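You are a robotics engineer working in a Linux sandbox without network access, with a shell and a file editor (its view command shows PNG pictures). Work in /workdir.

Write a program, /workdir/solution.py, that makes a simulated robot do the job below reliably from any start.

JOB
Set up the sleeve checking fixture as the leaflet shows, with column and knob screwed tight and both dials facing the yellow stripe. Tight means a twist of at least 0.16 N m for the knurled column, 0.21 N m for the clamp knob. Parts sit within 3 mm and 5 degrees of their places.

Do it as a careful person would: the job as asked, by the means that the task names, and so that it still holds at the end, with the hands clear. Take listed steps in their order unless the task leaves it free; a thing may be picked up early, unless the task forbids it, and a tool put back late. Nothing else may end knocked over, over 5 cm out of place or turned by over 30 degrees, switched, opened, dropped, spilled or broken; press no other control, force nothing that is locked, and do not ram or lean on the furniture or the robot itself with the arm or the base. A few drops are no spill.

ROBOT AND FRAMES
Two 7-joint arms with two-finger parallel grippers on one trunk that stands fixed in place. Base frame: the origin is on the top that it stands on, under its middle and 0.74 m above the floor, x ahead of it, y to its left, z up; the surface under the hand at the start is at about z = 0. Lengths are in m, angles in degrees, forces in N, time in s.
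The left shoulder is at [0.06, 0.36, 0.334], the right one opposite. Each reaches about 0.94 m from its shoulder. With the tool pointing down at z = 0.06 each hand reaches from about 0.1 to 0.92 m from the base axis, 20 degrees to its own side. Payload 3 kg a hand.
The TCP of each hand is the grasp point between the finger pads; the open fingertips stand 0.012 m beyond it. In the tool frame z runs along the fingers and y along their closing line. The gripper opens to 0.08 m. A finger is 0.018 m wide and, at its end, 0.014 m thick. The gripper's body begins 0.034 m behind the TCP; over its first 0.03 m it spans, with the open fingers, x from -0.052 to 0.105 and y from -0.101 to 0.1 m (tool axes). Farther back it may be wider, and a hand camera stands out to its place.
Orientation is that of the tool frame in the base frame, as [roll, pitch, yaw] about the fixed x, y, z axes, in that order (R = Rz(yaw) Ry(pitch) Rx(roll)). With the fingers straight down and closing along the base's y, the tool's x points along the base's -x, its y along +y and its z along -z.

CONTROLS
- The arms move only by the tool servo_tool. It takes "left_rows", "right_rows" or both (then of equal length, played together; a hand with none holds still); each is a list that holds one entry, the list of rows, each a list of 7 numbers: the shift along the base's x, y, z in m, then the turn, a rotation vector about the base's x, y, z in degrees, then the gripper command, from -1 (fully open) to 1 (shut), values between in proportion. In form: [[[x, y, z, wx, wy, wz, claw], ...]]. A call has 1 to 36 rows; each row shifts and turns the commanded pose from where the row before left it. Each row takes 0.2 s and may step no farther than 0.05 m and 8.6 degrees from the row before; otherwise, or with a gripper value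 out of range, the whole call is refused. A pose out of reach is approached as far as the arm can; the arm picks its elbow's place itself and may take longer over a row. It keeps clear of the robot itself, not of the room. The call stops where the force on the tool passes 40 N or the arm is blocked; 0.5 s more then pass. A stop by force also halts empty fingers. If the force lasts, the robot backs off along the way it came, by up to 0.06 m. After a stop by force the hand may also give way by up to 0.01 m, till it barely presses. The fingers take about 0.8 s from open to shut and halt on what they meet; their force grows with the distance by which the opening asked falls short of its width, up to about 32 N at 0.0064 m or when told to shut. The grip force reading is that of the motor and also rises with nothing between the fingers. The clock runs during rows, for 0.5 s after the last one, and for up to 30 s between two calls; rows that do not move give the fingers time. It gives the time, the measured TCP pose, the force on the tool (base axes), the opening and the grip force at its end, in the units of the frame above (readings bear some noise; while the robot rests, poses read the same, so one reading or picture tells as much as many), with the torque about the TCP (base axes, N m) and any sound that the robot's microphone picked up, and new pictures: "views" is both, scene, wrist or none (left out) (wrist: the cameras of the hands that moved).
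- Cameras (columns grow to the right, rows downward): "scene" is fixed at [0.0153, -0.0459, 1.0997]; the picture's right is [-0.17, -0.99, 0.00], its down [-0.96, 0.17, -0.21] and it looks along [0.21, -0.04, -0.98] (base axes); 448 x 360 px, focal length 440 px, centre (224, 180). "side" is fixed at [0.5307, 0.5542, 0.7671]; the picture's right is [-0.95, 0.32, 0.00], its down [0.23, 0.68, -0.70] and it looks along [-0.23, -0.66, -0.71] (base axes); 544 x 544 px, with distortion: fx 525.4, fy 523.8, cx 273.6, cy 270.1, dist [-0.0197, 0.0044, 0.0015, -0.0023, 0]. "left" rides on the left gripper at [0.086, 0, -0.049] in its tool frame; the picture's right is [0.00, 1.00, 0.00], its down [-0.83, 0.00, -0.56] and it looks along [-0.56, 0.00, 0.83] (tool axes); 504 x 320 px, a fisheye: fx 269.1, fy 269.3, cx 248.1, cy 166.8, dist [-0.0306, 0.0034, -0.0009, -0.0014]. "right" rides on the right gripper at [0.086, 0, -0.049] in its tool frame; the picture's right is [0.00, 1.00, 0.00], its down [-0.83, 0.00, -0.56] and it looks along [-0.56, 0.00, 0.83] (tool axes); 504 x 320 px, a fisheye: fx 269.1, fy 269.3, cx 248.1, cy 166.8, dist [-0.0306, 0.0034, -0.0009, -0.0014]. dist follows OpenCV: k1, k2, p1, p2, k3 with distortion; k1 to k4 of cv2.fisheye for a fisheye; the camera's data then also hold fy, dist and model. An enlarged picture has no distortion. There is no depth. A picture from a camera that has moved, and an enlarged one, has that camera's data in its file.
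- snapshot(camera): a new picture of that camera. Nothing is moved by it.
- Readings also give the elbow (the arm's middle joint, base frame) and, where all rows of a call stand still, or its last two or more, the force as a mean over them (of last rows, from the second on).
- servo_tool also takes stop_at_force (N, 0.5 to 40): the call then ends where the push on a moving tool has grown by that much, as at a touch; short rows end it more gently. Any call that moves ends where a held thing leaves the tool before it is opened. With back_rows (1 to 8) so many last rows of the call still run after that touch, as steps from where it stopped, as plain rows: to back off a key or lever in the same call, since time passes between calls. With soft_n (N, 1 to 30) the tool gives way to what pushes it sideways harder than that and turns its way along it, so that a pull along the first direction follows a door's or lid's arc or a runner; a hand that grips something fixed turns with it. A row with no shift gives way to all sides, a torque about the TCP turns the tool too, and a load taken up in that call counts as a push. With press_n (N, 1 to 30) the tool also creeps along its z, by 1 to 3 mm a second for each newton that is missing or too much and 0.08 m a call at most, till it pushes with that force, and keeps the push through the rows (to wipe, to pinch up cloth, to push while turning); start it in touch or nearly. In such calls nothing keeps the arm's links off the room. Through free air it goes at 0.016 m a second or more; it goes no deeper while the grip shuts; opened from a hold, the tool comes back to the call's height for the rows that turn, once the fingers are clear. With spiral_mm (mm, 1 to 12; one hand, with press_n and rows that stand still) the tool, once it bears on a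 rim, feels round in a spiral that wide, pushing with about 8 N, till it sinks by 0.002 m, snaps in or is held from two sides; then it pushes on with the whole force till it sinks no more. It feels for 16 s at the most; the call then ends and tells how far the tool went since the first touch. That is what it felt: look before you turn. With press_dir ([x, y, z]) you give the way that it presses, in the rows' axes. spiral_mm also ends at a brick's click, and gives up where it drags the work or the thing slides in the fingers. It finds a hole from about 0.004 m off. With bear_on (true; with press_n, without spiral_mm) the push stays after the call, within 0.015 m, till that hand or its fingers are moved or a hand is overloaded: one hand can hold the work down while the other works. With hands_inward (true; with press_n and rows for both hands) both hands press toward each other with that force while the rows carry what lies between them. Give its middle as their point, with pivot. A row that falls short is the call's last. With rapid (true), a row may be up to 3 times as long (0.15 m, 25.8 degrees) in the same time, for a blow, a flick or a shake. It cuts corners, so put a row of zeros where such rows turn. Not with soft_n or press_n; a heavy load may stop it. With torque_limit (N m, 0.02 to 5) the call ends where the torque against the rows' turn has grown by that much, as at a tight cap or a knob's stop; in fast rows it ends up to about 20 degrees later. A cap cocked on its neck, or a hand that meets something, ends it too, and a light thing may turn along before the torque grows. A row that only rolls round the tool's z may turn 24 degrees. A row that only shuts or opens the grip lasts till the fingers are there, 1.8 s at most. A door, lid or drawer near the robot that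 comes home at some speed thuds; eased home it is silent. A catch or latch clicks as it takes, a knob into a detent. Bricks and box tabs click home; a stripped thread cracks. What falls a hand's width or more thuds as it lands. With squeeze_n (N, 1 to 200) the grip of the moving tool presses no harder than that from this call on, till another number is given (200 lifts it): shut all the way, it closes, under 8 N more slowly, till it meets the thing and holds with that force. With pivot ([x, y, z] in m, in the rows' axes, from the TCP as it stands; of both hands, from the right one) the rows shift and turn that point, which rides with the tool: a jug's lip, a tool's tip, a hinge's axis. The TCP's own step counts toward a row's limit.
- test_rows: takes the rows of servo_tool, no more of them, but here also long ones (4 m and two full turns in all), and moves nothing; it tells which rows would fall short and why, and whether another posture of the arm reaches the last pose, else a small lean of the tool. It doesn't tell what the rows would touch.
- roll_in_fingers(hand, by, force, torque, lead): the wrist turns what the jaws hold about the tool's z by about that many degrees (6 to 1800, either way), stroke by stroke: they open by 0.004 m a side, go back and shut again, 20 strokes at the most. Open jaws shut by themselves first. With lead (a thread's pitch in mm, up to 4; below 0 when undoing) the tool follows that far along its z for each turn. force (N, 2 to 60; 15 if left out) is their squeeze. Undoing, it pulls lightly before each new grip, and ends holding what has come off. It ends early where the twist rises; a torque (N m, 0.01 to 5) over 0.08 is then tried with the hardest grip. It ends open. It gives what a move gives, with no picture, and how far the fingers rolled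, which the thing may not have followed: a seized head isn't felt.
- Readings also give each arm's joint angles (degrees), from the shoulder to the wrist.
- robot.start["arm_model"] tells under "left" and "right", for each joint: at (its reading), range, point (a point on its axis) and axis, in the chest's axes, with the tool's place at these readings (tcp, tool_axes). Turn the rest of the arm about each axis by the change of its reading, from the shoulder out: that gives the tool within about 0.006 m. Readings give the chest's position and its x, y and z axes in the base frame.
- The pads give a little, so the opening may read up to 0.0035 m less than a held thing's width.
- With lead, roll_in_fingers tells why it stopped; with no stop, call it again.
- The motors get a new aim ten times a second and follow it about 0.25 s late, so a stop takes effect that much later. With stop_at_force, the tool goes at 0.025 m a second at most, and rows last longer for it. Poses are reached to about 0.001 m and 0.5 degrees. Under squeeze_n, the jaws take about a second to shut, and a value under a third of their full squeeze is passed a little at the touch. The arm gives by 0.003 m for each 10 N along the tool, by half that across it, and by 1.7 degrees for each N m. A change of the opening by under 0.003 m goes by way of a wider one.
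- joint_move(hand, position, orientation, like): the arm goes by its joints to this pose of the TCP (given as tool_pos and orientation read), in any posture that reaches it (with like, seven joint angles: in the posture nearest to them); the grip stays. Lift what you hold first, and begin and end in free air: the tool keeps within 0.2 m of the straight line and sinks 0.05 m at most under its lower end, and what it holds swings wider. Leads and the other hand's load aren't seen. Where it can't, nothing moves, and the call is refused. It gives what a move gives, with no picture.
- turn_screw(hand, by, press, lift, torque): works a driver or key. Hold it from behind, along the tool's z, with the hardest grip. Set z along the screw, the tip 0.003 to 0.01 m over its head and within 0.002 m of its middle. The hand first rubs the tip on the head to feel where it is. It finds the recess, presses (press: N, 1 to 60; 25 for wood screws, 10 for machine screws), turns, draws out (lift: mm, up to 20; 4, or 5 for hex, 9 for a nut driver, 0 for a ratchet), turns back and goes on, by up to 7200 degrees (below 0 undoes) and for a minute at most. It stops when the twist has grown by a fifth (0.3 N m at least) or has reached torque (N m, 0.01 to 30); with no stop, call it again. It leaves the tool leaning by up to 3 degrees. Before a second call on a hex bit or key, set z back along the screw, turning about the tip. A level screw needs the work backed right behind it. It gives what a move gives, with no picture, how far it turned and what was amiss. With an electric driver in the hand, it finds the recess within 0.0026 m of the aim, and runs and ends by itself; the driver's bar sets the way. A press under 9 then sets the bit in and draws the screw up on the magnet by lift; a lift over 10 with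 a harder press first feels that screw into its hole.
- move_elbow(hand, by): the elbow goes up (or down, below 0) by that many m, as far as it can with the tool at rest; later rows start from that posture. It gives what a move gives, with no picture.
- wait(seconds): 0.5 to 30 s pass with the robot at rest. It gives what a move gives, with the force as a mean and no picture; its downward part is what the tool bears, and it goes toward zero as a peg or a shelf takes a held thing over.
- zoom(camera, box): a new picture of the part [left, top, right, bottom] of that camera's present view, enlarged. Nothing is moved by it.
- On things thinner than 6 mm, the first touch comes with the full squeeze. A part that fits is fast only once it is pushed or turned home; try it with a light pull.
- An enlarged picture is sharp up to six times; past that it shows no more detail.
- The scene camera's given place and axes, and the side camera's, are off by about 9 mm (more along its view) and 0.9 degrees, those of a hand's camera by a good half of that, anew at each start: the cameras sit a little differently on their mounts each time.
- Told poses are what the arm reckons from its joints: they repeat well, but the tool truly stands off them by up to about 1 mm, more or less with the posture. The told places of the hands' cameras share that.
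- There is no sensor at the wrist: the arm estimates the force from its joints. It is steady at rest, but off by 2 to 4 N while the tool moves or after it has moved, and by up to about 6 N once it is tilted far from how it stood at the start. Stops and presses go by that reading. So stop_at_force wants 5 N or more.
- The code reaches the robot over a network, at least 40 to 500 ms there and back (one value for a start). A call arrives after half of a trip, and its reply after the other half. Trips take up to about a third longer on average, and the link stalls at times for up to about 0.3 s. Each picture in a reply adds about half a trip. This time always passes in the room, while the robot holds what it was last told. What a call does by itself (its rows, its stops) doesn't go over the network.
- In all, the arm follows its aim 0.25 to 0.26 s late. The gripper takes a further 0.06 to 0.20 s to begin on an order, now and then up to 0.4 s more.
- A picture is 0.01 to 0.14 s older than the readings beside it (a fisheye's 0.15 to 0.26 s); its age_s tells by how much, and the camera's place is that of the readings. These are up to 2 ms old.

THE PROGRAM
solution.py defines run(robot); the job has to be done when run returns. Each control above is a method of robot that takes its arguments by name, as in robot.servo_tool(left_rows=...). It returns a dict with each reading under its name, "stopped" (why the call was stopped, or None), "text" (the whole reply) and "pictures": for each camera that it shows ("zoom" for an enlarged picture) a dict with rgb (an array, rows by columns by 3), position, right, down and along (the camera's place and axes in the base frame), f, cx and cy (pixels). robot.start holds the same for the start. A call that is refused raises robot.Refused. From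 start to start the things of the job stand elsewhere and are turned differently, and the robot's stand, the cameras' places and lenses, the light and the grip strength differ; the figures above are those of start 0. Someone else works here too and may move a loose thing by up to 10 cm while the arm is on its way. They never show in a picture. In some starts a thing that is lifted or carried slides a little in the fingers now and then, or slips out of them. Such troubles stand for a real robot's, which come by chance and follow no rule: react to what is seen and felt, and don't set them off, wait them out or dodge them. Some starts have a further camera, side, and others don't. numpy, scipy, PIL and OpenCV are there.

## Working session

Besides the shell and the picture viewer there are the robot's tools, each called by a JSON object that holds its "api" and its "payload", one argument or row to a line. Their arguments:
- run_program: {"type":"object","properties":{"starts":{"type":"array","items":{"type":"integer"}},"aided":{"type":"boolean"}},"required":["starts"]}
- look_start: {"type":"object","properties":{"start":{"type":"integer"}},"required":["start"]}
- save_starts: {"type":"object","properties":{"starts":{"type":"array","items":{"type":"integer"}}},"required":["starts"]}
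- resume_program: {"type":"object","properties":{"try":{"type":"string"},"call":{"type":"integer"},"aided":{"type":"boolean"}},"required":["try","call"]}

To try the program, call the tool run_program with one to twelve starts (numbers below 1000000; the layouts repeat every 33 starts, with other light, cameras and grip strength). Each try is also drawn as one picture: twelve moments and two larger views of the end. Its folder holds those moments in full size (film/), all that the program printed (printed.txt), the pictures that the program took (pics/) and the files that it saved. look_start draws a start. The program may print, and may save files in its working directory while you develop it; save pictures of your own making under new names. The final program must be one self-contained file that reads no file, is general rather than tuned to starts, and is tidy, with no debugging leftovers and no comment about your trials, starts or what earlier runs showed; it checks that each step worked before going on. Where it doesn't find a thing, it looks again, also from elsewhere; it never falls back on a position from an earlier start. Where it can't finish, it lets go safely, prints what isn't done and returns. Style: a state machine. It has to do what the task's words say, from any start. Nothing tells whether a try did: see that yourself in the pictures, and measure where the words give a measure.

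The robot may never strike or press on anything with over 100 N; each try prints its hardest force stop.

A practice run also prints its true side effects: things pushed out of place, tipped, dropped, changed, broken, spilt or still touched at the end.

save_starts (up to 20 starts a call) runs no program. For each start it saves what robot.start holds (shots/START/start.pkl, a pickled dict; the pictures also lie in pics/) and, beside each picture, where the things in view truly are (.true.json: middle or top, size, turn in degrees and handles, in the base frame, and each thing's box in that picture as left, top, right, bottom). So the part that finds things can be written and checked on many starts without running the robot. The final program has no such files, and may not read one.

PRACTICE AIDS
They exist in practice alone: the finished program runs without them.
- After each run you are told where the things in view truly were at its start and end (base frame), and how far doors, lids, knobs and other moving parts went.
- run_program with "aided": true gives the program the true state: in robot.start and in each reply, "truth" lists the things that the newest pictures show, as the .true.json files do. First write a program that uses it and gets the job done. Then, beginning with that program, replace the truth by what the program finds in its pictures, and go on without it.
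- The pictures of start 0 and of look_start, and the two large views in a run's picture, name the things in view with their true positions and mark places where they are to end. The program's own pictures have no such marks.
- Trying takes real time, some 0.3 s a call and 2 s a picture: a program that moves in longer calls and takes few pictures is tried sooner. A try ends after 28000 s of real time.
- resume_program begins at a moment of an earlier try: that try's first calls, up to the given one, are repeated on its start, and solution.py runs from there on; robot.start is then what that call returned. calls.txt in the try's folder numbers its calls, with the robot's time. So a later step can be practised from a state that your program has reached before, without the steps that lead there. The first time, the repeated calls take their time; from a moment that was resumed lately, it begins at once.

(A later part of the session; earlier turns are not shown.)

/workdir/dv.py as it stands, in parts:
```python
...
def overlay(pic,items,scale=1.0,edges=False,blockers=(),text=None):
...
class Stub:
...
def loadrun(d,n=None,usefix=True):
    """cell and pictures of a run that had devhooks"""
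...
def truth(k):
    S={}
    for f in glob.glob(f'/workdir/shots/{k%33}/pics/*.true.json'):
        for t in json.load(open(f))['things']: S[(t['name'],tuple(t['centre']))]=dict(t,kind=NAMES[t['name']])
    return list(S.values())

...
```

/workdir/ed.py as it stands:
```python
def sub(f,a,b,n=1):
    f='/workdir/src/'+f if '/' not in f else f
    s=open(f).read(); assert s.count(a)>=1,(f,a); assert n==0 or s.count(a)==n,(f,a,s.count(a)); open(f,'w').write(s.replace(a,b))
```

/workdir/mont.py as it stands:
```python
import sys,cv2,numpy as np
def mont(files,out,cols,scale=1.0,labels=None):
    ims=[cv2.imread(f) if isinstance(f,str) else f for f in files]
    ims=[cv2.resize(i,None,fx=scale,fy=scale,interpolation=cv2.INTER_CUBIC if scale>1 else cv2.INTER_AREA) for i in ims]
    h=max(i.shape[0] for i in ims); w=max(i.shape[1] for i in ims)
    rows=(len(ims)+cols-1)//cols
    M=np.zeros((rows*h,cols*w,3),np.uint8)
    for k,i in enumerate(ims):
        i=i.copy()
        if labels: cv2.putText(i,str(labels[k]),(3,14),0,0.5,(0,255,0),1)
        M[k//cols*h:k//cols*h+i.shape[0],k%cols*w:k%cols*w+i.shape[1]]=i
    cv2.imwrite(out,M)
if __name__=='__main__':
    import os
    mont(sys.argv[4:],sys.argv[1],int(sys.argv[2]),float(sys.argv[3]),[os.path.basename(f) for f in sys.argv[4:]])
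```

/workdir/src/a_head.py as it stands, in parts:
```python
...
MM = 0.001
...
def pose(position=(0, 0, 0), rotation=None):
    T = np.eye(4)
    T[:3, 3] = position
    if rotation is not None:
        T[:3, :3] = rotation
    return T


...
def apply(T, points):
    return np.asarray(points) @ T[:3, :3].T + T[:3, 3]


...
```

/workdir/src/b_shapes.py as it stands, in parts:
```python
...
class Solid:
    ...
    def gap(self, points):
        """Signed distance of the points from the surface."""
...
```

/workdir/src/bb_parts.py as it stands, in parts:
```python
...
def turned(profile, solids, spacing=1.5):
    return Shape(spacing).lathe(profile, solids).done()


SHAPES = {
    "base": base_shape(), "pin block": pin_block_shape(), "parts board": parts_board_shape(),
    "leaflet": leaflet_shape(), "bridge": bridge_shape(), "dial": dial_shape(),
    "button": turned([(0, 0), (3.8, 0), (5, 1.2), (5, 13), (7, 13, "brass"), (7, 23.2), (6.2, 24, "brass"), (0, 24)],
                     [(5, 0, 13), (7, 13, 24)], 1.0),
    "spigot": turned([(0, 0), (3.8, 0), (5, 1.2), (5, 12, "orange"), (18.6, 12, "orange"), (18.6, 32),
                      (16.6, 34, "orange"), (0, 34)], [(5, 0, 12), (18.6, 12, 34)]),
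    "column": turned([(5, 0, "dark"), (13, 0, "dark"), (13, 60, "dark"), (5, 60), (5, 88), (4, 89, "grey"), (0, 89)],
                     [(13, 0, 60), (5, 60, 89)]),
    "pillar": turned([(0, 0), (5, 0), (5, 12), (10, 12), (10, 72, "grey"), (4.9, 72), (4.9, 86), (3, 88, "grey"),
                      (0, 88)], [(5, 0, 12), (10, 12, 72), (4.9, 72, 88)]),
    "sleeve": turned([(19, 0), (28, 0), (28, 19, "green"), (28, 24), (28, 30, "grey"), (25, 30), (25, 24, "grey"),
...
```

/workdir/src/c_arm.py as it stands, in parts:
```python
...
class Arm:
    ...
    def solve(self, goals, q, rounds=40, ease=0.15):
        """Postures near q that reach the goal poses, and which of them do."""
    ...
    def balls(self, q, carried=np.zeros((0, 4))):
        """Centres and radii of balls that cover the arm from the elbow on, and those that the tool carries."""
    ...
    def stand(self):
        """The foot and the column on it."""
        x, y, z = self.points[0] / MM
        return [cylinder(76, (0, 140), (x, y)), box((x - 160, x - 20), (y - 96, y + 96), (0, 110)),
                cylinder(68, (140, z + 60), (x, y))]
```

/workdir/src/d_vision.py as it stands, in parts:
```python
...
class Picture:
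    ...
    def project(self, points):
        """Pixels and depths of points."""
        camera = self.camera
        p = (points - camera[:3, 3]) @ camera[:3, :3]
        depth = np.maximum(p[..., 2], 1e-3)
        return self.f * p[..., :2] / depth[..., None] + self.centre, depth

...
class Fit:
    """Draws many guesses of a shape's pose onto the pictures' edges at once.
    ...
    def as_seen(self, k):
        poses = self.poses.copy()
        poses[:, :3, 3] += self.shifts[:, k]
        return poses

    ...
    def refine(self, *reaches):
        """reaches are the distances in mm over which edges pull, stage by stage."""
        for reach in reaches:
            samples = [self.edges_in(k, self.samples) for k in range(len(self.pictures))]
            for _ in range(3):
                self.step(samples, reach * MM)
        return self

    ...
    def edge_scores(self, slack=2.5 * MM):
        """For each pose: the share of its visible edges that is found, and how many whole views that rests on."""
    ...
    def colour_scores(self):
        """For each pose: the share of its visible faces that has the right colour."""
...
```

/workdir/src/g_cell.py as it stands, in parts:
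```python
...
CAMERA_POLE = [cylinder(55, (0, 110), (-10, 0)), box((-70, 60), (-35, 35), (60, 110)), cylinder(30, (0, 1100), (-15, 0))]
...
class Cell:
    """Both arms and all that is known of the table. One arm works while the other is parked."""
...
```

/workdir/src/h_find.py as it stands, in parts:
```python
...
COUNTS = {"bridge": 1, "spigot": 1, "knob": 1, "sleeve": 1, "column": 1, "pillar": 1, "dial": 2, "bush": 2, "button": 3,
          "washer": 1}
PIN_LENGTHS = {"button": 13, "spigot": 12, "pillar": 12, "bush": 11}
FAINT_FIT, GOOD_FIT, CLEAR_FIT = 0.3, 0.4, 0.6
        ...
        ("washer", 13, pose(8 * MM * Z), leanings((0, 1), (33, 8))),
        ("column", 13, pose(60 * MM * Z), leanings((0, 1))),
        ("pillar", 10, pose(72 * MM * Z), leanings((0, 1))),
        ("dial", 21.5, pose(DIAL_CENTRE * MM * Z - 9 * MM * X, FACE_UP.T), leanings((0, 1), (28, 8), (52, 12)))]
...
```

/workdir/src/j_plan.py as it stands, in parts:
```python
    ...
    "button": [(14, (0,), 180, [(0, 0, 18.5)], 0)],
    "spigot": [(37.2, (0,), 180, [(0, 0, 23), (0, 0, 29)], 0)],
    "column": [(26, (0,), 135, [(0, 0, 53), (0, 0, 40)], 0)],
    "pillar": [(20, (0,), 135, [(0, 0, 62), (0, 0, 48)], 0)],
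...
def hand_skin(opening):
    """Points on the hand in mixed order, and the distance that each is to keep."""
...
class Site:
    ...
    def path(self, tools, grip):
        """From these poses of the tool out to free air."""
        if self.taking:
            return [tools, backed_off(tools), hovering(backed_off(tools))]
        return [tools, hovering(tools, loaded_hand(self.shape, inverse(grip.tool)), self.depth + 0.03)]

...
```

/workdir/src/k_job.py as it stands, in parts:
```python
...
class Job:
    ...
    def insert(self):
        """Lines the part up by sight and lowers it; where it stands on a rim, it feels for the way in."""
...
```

```bash
cd /workdir && cat > tmp/v4.py <<'E'
import sys; sys.path.insert(0,'/workdir')
from dv import *
res=pickle.load(open('runs/020_start4/res.pkl','rb')); c=Cell(Stub(4)); h=c.hands[1]
from collections import Counter
print(Counter((r[0],r[3]) for r in res))
pts,m=hand_skin(0.03)
for name,T,row,why,q in res:
    if 'body' not in why or row<3: continue
    S={'other':c.hands[0].arm.stand(),'own':h.arm.stand(),'pole':CAMERA_POLE}[name]
    P=apply(T,pts); g=np.min([s.gap(P) for s in S],axis=0); k=g.argmin()
    q2,ok=h.arm.solve(T[None],q[None],30,0.05)
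    cb,r=h.arm.balls(q2); gb=np.min([s.gap(cb[0]) for s in S],axis=0)-r
    print(name,(T[:3,3]*1e3).round(),'hand gap',round(g[k]*1e3),(pts[k]*1e3).round(),'z',round(P[k,2]*1e3),'| ball',gb.argmin(),round(gb.min()*1e3))
E
timeout 100 python3 tmp/v4.py | awk 'NR==1 || NR%2==0' | cut -c1-300
```

```text
Counter({('pole', "the arm would meet the robot's body"): 35, ('other', "the arm would meet the robot's body"): 26, ('own', "the arm would meet the robot's body"): 16, ('other', 'the arm would meet the other arm'): 10})
other [173. 212.  20.] hand gap 24 [ -32.   70. -100.] z 103 | ball 9 1
other [237. 239.  20.] hand gap 26 [ -23. -101. -100.] z 106 | ball 8 56
other [130. 254.  20.] hand gap 14 [117.   8. -50.] z 142 | ball 5 86
other [ 98. 232.  20.] hand gap 27 [ -9. -30.  12.] z 19 | ball 5 74
other [101. 221.  60.] hand gap 39 [ -9. -30.  12.] z 59 | ball 5 88
other [203. 259.  20.] hand gap 21 [117.  15. -91.] z 111 | ball 7 45
other [249. 293.  20.] hand gap 17 [117.  15. -50.] z 70 | ball 5 38
other [169. 207.  60.] hand gap 19 [ 23. 101. -34.] z 94 | ball 8 61
other [105. 145.  20.] hand gap 22 [  23. -101. -100.] z 67 | ball 5 43
other [144. 166.  60.] hand gap 29 [   8. -101.  -59.] z 92 | ball 5 56
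other [187. 210.  60.] hand gap 22 [ -23. -101.  -34.] z 100 | ball 5 72
other [236. 220.  20.] hand gap 25 [  23.  101. -100.] z 89 | ball 7 69
other [257. 256.  60.] hand gap 21 [  23.  101. -100.] z 129 | ball 8 50
own [ 131. -193.   20.] hand gap 16 [  23. -101.  -34.] z 60 | ball 3 45
own [ 131. -193.   60.] hand gap 16 [  23. -101.  -34.] z 100 | ball 3 25
own [ 168. -263.   19.] hand gap 22 [ 23. 101. -34.] z 59 | ball 3 41
own [ 177. -255.   60.] hand gap 31 [ 23. 101. -34.] z 99 | ball 3 26
own [  43. -467.   20.] hand gap -9 [  9. -30.  12.] z 19 | ball 3 31
own [ 237. -257.   20.] hand gap 27 [ -15. -101.  -34.] z 53 | ball 3 18
own [ 158. -220.   20.] hand gap 17 [ -23. -101.  -34.] z 59 | ball 3 38
own [ 261. -301.   60.] hand gap 22 [  23. -101.  -67.] z 85 | ball 3 -5
pole [74. 34. 20.] hand gap -24 [-32.  53. -67.] z 86 | ball 5 -16
pole [68. 32. 60.] hand gap -16 [-23.  48. -34.] z 94 | ball 5 -22
pole [ 108. -104.   20.] hand gap -16 [  8. 101. -75.] z 86 | ball 5 8
pole [ 95. -92.  60.] hand gap -24 [-15. 101. -42.] z 86 | ball 5 -5
pole [  84. -127.   20.] hand gap -19 [  23. -101. -100.] z 89 | ball 7 9
pole [ 119. -104.   20.] hand gap -13 [   0. -101.  -84.] z 89 | ball 7 39
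pole [  31. -143.   60.] hand gap -4 [ 32. -70. -75.] z 103 | ball 8 14
pole [112.  90.  20.] hand gap -20 [   0. -101.  -67.] z 83 | ball 3 -21
pole [97. 79. 60.] hand gap -24 [ -23. -101.  -34.] z 84 | ball 3 -32
pole [ 90. -25.  20.] hand gap -23 [ 32.  61. -67.] z 87 | ball 7 -1
pole [128.  24.  20.] hand gap -20 [101.  15. -66.] z 87 | ball 5 -21
pole [ 82. -90.  60.] hand gap -16 [ 23. 101. -34.] z 94 | ball 8 21
pole [ 78. -92.  20.] hand gap -19 [ -23. -101.  -59.] z 81 | ball 5 11
pole [ 65. -79.  60.] hand gap -22 [  0. -92. -34.] z 88 | ball 5 0
pole [ 88. 122.  20.] hand gap -10 [-15. 101. -59.] z 70 | ball 3 31
pole [ 73. 103.  60.] hand gap -23 [  0. 101. -42.] z 87 | ball 3 19
pole [47. 36. 20.] hand gap -21 [-54.  18. -47.] z 89 | ball 3 4
pole [47. 36. 60.] hand gap -10 [-10.  17. -11.] z 74 | ball 3 5
```

```bash
cd /workdir && grep -n -B2 -A12 "EXC" runs/018_start0/trace.txt | head -16 | sed -e 's/F \[.*gap//' | cut -c1-230; head -4 runs/018_start0/log.txt | cut -c1-100
```

```text
49-92.8 right wait {'seconds': 0.5} -> [0.5283, -0.6043, 0.3354] [-179.9, -40.3, 59.7]  0.08 q [-39.6, 0.6, -0.4, 120.7, 41.9, 72.5, 62.1] 
50-98.0 right joint_move {'position': [0.422, -0.2, 0.536], 'orientation': [150.0, 16.0, 164.0]} -> [0.4218, -0.1996, 0.5354] [149.8, 15.9, 164.3]  0.08 q [5.8, -46.6, 7.8, 139.3, 28.7, 61.3, 15.8] 
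51:right joint_move {'position': [0.112, -0.127, 0.616], 'orientation': [-131.0, 49.0, -68.0]} EXC it found no way there; nothing moved
52-99.8 right joint_move {'position': [0.366, -0.094, 0.435], 'orientation': [-177.0, 20.0, -142.0]} -> [0.3664, -0.0936, 0.4348] [-177.4, 19.5, -142.5]  0.08 q [28.1, -40.4, 12.1, 145.8, 5.9, 54.6, -1.0] 
53-102.1 right joint_move {'position': [0.325, -0.069, 0.178], 'orientation': [180.0, -40.0, -30.0]} -> [0.3251, -0.0692, 0.1779] [-179.9, -40.3, -29.7]  0.08 q [58.3, -6.3, 1.9, 154.0, -57.7, 49.6, -44.4] 
54-103.3 right wait {'seconds': 0.5} -> [0.3253, -0.0692, 0.1781] [-179.8, -40.2, -30.0]  0.08 q [58.3, -6.3, 1.9, 154.0, -57.6, 49.6, -44.3] 
55-107.5 right joint_move {'position': [0.208, -0.001, 0.287], 'orientation': [180.0, -9.0, 150.0]} -> [0.2086, -0.0005, 0.2871] [-180.0, -9.4, 149.7]  0.08 q [56.8, -25.2, 7.2, 151.5, 15.5, 53.9, 84.5] 
56-108.7 right wait {'seconds': 0.5} -> [0.2087, -0.0005, 0.2869] [-180.0, -9.4, 149.9]  0.08 q [56.9, -25.1, 7.2, 151.5, 15.4, 53.9, 84.4] 
57-112.1 right joint_move {'position': [0.255, 0.051, 0.272], 'orientation': [136.0, -0.0, -177.0]} -> [0.256, 0.0513, 0.2722] [136.0, -0.3, -176.6]  0.08 q [80.0, -18.8, -12.6, 155.6, 80.3, 14.6, -11.4] 
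58-115.2 right joint_move {'position': [0.208, -0.153, 0.162], 'orientation': [-180.0, 11.0, -150.0]} -> [0.208, -0.152, 0.1617] [-179.9, 10.9, -150.1]  0.08 q [109.2, -13.0, -37.7, 160.0, 144.2, -26.6, -106.4] 
59-116.3 right wait {'seconds': 0.5} -> [0.2081, -0.1519, 0.1618] [-179.9, 10.8, -150.2]  0.08 q [109.3, -13.0, -37.9, 160.0, 144.2, -26.6, -106.5] 
60-118.8 right joint_move {'position': [0.363, -0.038, 0.32], 'orientation': [136.0, 34.0, -172.0]} -> [0.3632, -0.038, 0.3195] [136.1, 34.1, -172.4]  0.08 q [69.0, -27.8, -15.6, 156.1, 102.3, 5.5, -69.8] 
61-121.0 right joint_move {'position': [0.477, -0.188, 0.442], 'orientation': [138.0, 31.0, -174.0]} -> [0.4764, -0.1878, 0.4419] [138.4, 31.2, -173.8]  0.08 q [21.7, -34.8, -7.6, 147.6, 51.2, 44.1, -35.0] 
62-123.1 right joint_move {'position': [0.359, -0.499, 0.45], 'orientation': [180.0, 0.0, 155.0]} -> [0.3592, -0.4998, 0.4504] [-180.0, -0.1, 155.0]  0.08 q [-24.8, -41.7, -0.2, 139.1, -0.1, 82.7, 0.1] 
63-126.1 left joint_move {'position': [0.451, 0.175, 0.359], 'orientation': [-179.0, 5.0, 74.0]} -> [0.4515, 0.1742, 0.3589] [-179.4, 4.4, 74.3]  0.08 q [19.5, -21.1, 3.8, 136.9, 6.5, 64.3, -85.5] 
--
SURVEY None t=0 real=0 cpu=1
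      exc right joint_move it found no way there; nothing moved
sightings [0, 1, 1, 1, 4, 1, 1, 1]
calibrated 0.26 [1.4, -2.3, 0.0, -9.8, -0.3, -2.5, -0.3, -0.5, -0.1, -1.8, 0.9, 9.2, 0.8, -4.2, -4.9
```

```bash
cd /workdir && python3 - <<'E'
from ed import sub
# ---- dimensions
sub('bb_parts.py','''"spigot": turned([(0, 0), (3.8, 0), (5, 1.2), (5, 12, "orange"), (18.6, 12, "orange"), (18.6, 32),
                      (16.6, 34, "orange"), (0, 34)], [(5, 0, 12), (18.6, 12, 34)]),''','''"spigot": turned([(0, 0), (3.8, 0), (5, 1.2), (5, 13, "orange"), (18.6, 13, "orange"), (18.6, 32),
                      (16.6, 34, "orange"), (0, 34)], [(5, 0, 13), (18.6, 13, 34)]),''')
sub('bb_parts.py','''(13, 60, "dark"), (5, 60), (5, 88), (4, 89, "grey"), (0, 89)],
                     [(13, 0, 60), (5, 60, 89)]),''','''(13, 58, "dark"), (5, 58), (5, 88), (4, 89, "grey"), (0, 89)],
                     [(13, 0, 58), (5, 58, 89)]),''')
sub('bb_parts.py','''(5, 12), (10, 12), (10, 72, "grey"), (4.9, 72), (4.9, 86), (3, 88, "grey"),
                      (0, 88)], [(5, 0, 12), (10, 12, 72), (4.9, 72, 88)]),''','''(5, 13), (10, 13), (10, 71, "grey"), (4.9, 71), (4.9, 86), (3, 88, "grey"),
                      (0, 88)], [(5, 0, 13), (10, 13, 71), (4.9, 71, 88)]),''')
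sub('h_find.py','PIN_LENGTHS = {"button": 13, "spigot": 12, "pillar": 12, "bush": 11}','PIN_LENGTHS = {"button": 13, "spigot": 13, "pillar": 13, "bush": 11}')
sub('h_find.py','pose(60 * MM * Z)','pose(58 * MM * Z)')
sub('h_find.py','pose(72 * MM * Z)','pose(71 * MM * Z)')
sub('j_plan.py','[(0, 0, 53), (0, 0, 40)]','[(0, 0, 52), (0, 0, 40)]')
sub('j_plan.py','[(0, 0, 23), (0, 0, 29)]','[(0, 0, 23.5), (0, 0, 29)]')
E
cat > tmp/v5.py <<'E'
import sys; sys.path.insert(0,'/workdir')
from dv import *
c,pics=loadrun('runs/018_start0',[64,65,66,70,58])
P={p.n:p for p in pics}
ims=[]
for kind,n,T in (('column',64,pose((0.3402,-0.0035,0.022))),('pillar',65,pose((0.308,0.283,0.006))),('pillar',70,pose((0.340,-0.1556,0.009))),('spigot',58,pose((0.34,-0.0795,0.009)))):
    f=Fit(SHAPES[kind],[T],[P[n]],spread=(2,2,3,1,1,1),samples=400).refine(2,1,.5)
    print(kind,f.edge_scores(),f.colour_scores(),f.as_seen(0)[0][:3,3].round(4))
    im=overlay(P[n],[(SHAPES[kind],f.as_seen(0)[0])],2.0); u=(P[n].project(apply(T,SHAPES[kind].middle))[0]*2).astype(int)
    im=cv2.copyMakeBorder(im,400,400,400,400,0); ims.append(im[u[1]+400-350:u[1]+400+350,u[0]+400-170:u[0]+400+170])
cv2.imwrite('tmp/o.png',np.hstack(ims))
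E
timeout 100 python3 tmp/v5.py
```

```text
column (array([0.63944764]), array([1.])) [0.91482745] [ 0.3401 -0.003   0.0222]
pillar (array([0.68502347]), array([1.])) [1.] [0.3086 0.2833 0.0063]
pillar (array([0.66557345]), array([1.])) [1.] [ 0.3399 -0.1557  0.0089]
spigot (array([0.73208922]), array([1.])) [0.91486752] [ 0.3394 -0.0796  0.0103]
```

View /workdir/tmp/o.png

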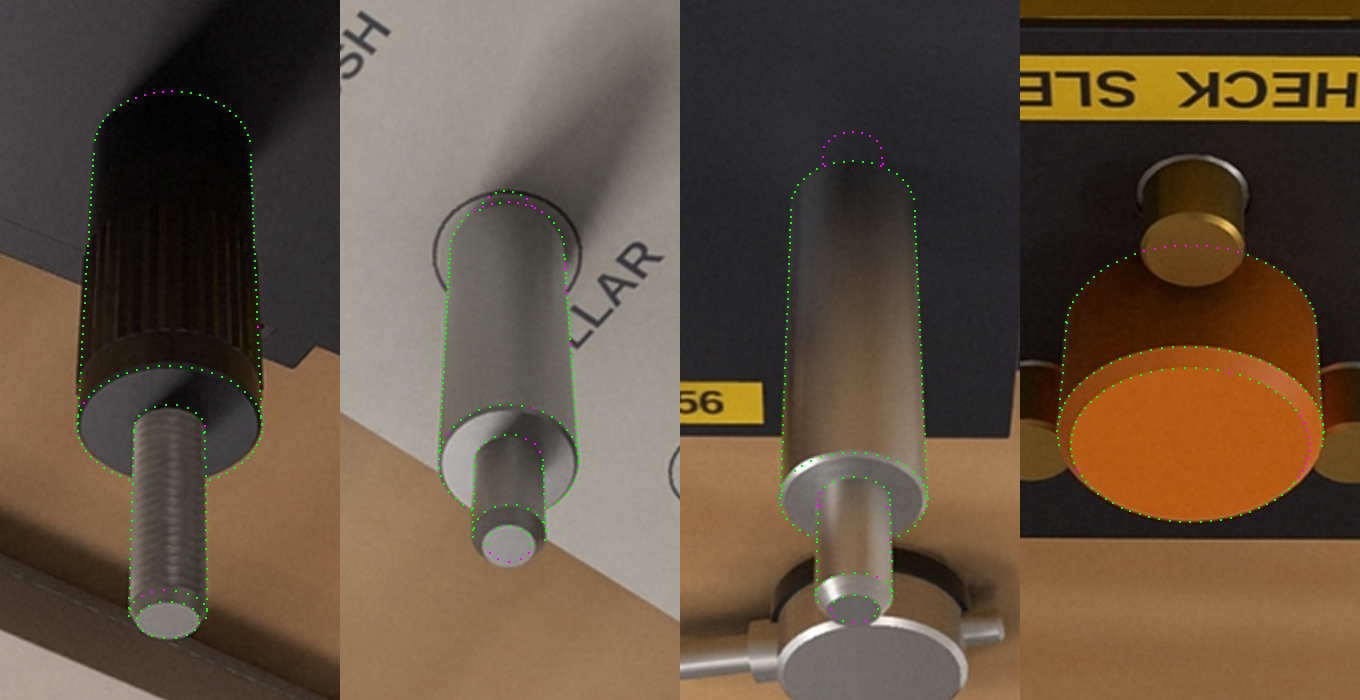

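```bash
cd /workdir && cat > tmp/v6.py <<'E'
import sys; sys.path.insert(0,'/workdir')
from dv import *
from collections import Counter
C=Counter()
for k in range(33):
    for t in truth(k):
        if t['kind'] in COUNTS and t['tilt'] in (0,90): C[t['kind'],t['tilt'],t['centre'][2]]+=1
print(sorted((k,v) for k,v in C.items()))
E
timeout 100 python3 tmp/v6.py
```

```text
[(('bridge', 0, 0.006), 13), (('bridge', 0, 0.014), 5), (('bush', 0, 0.01), 64), (('bush', 0, 0.016), 1), (('button', 0, 0.012), 90), (('button', 0, 0.018), 2), (('button', 90, 0.007), 5), (('column', 0, 0.045), 25), (('column', 0, 0.051), 1), (('column', 0, 0.053), 4), (('column', 90, 0.013), 3), (('dial', 90, 0.009), 28), (('dial', 90, 0.017), 18), (('dial', 90, 0.025), 2), (('dial', 90, 0.031), 1), (('knob', 0, 0.01), 23), (('knob', 0, 0.018), 7), (('pillar', 0, 0.05), 33), (('sleeve', 0, 0.015), 20), (('sleeve', 0, 0.023), 5), (('spigot', 0, 0.017), 26), (('spigot', 90, 0.019), 7), (('washer', 0, 0.004), 21), (('washer', 0, 0.01), 1), (('washer', 0, 0.012), 8)]
```

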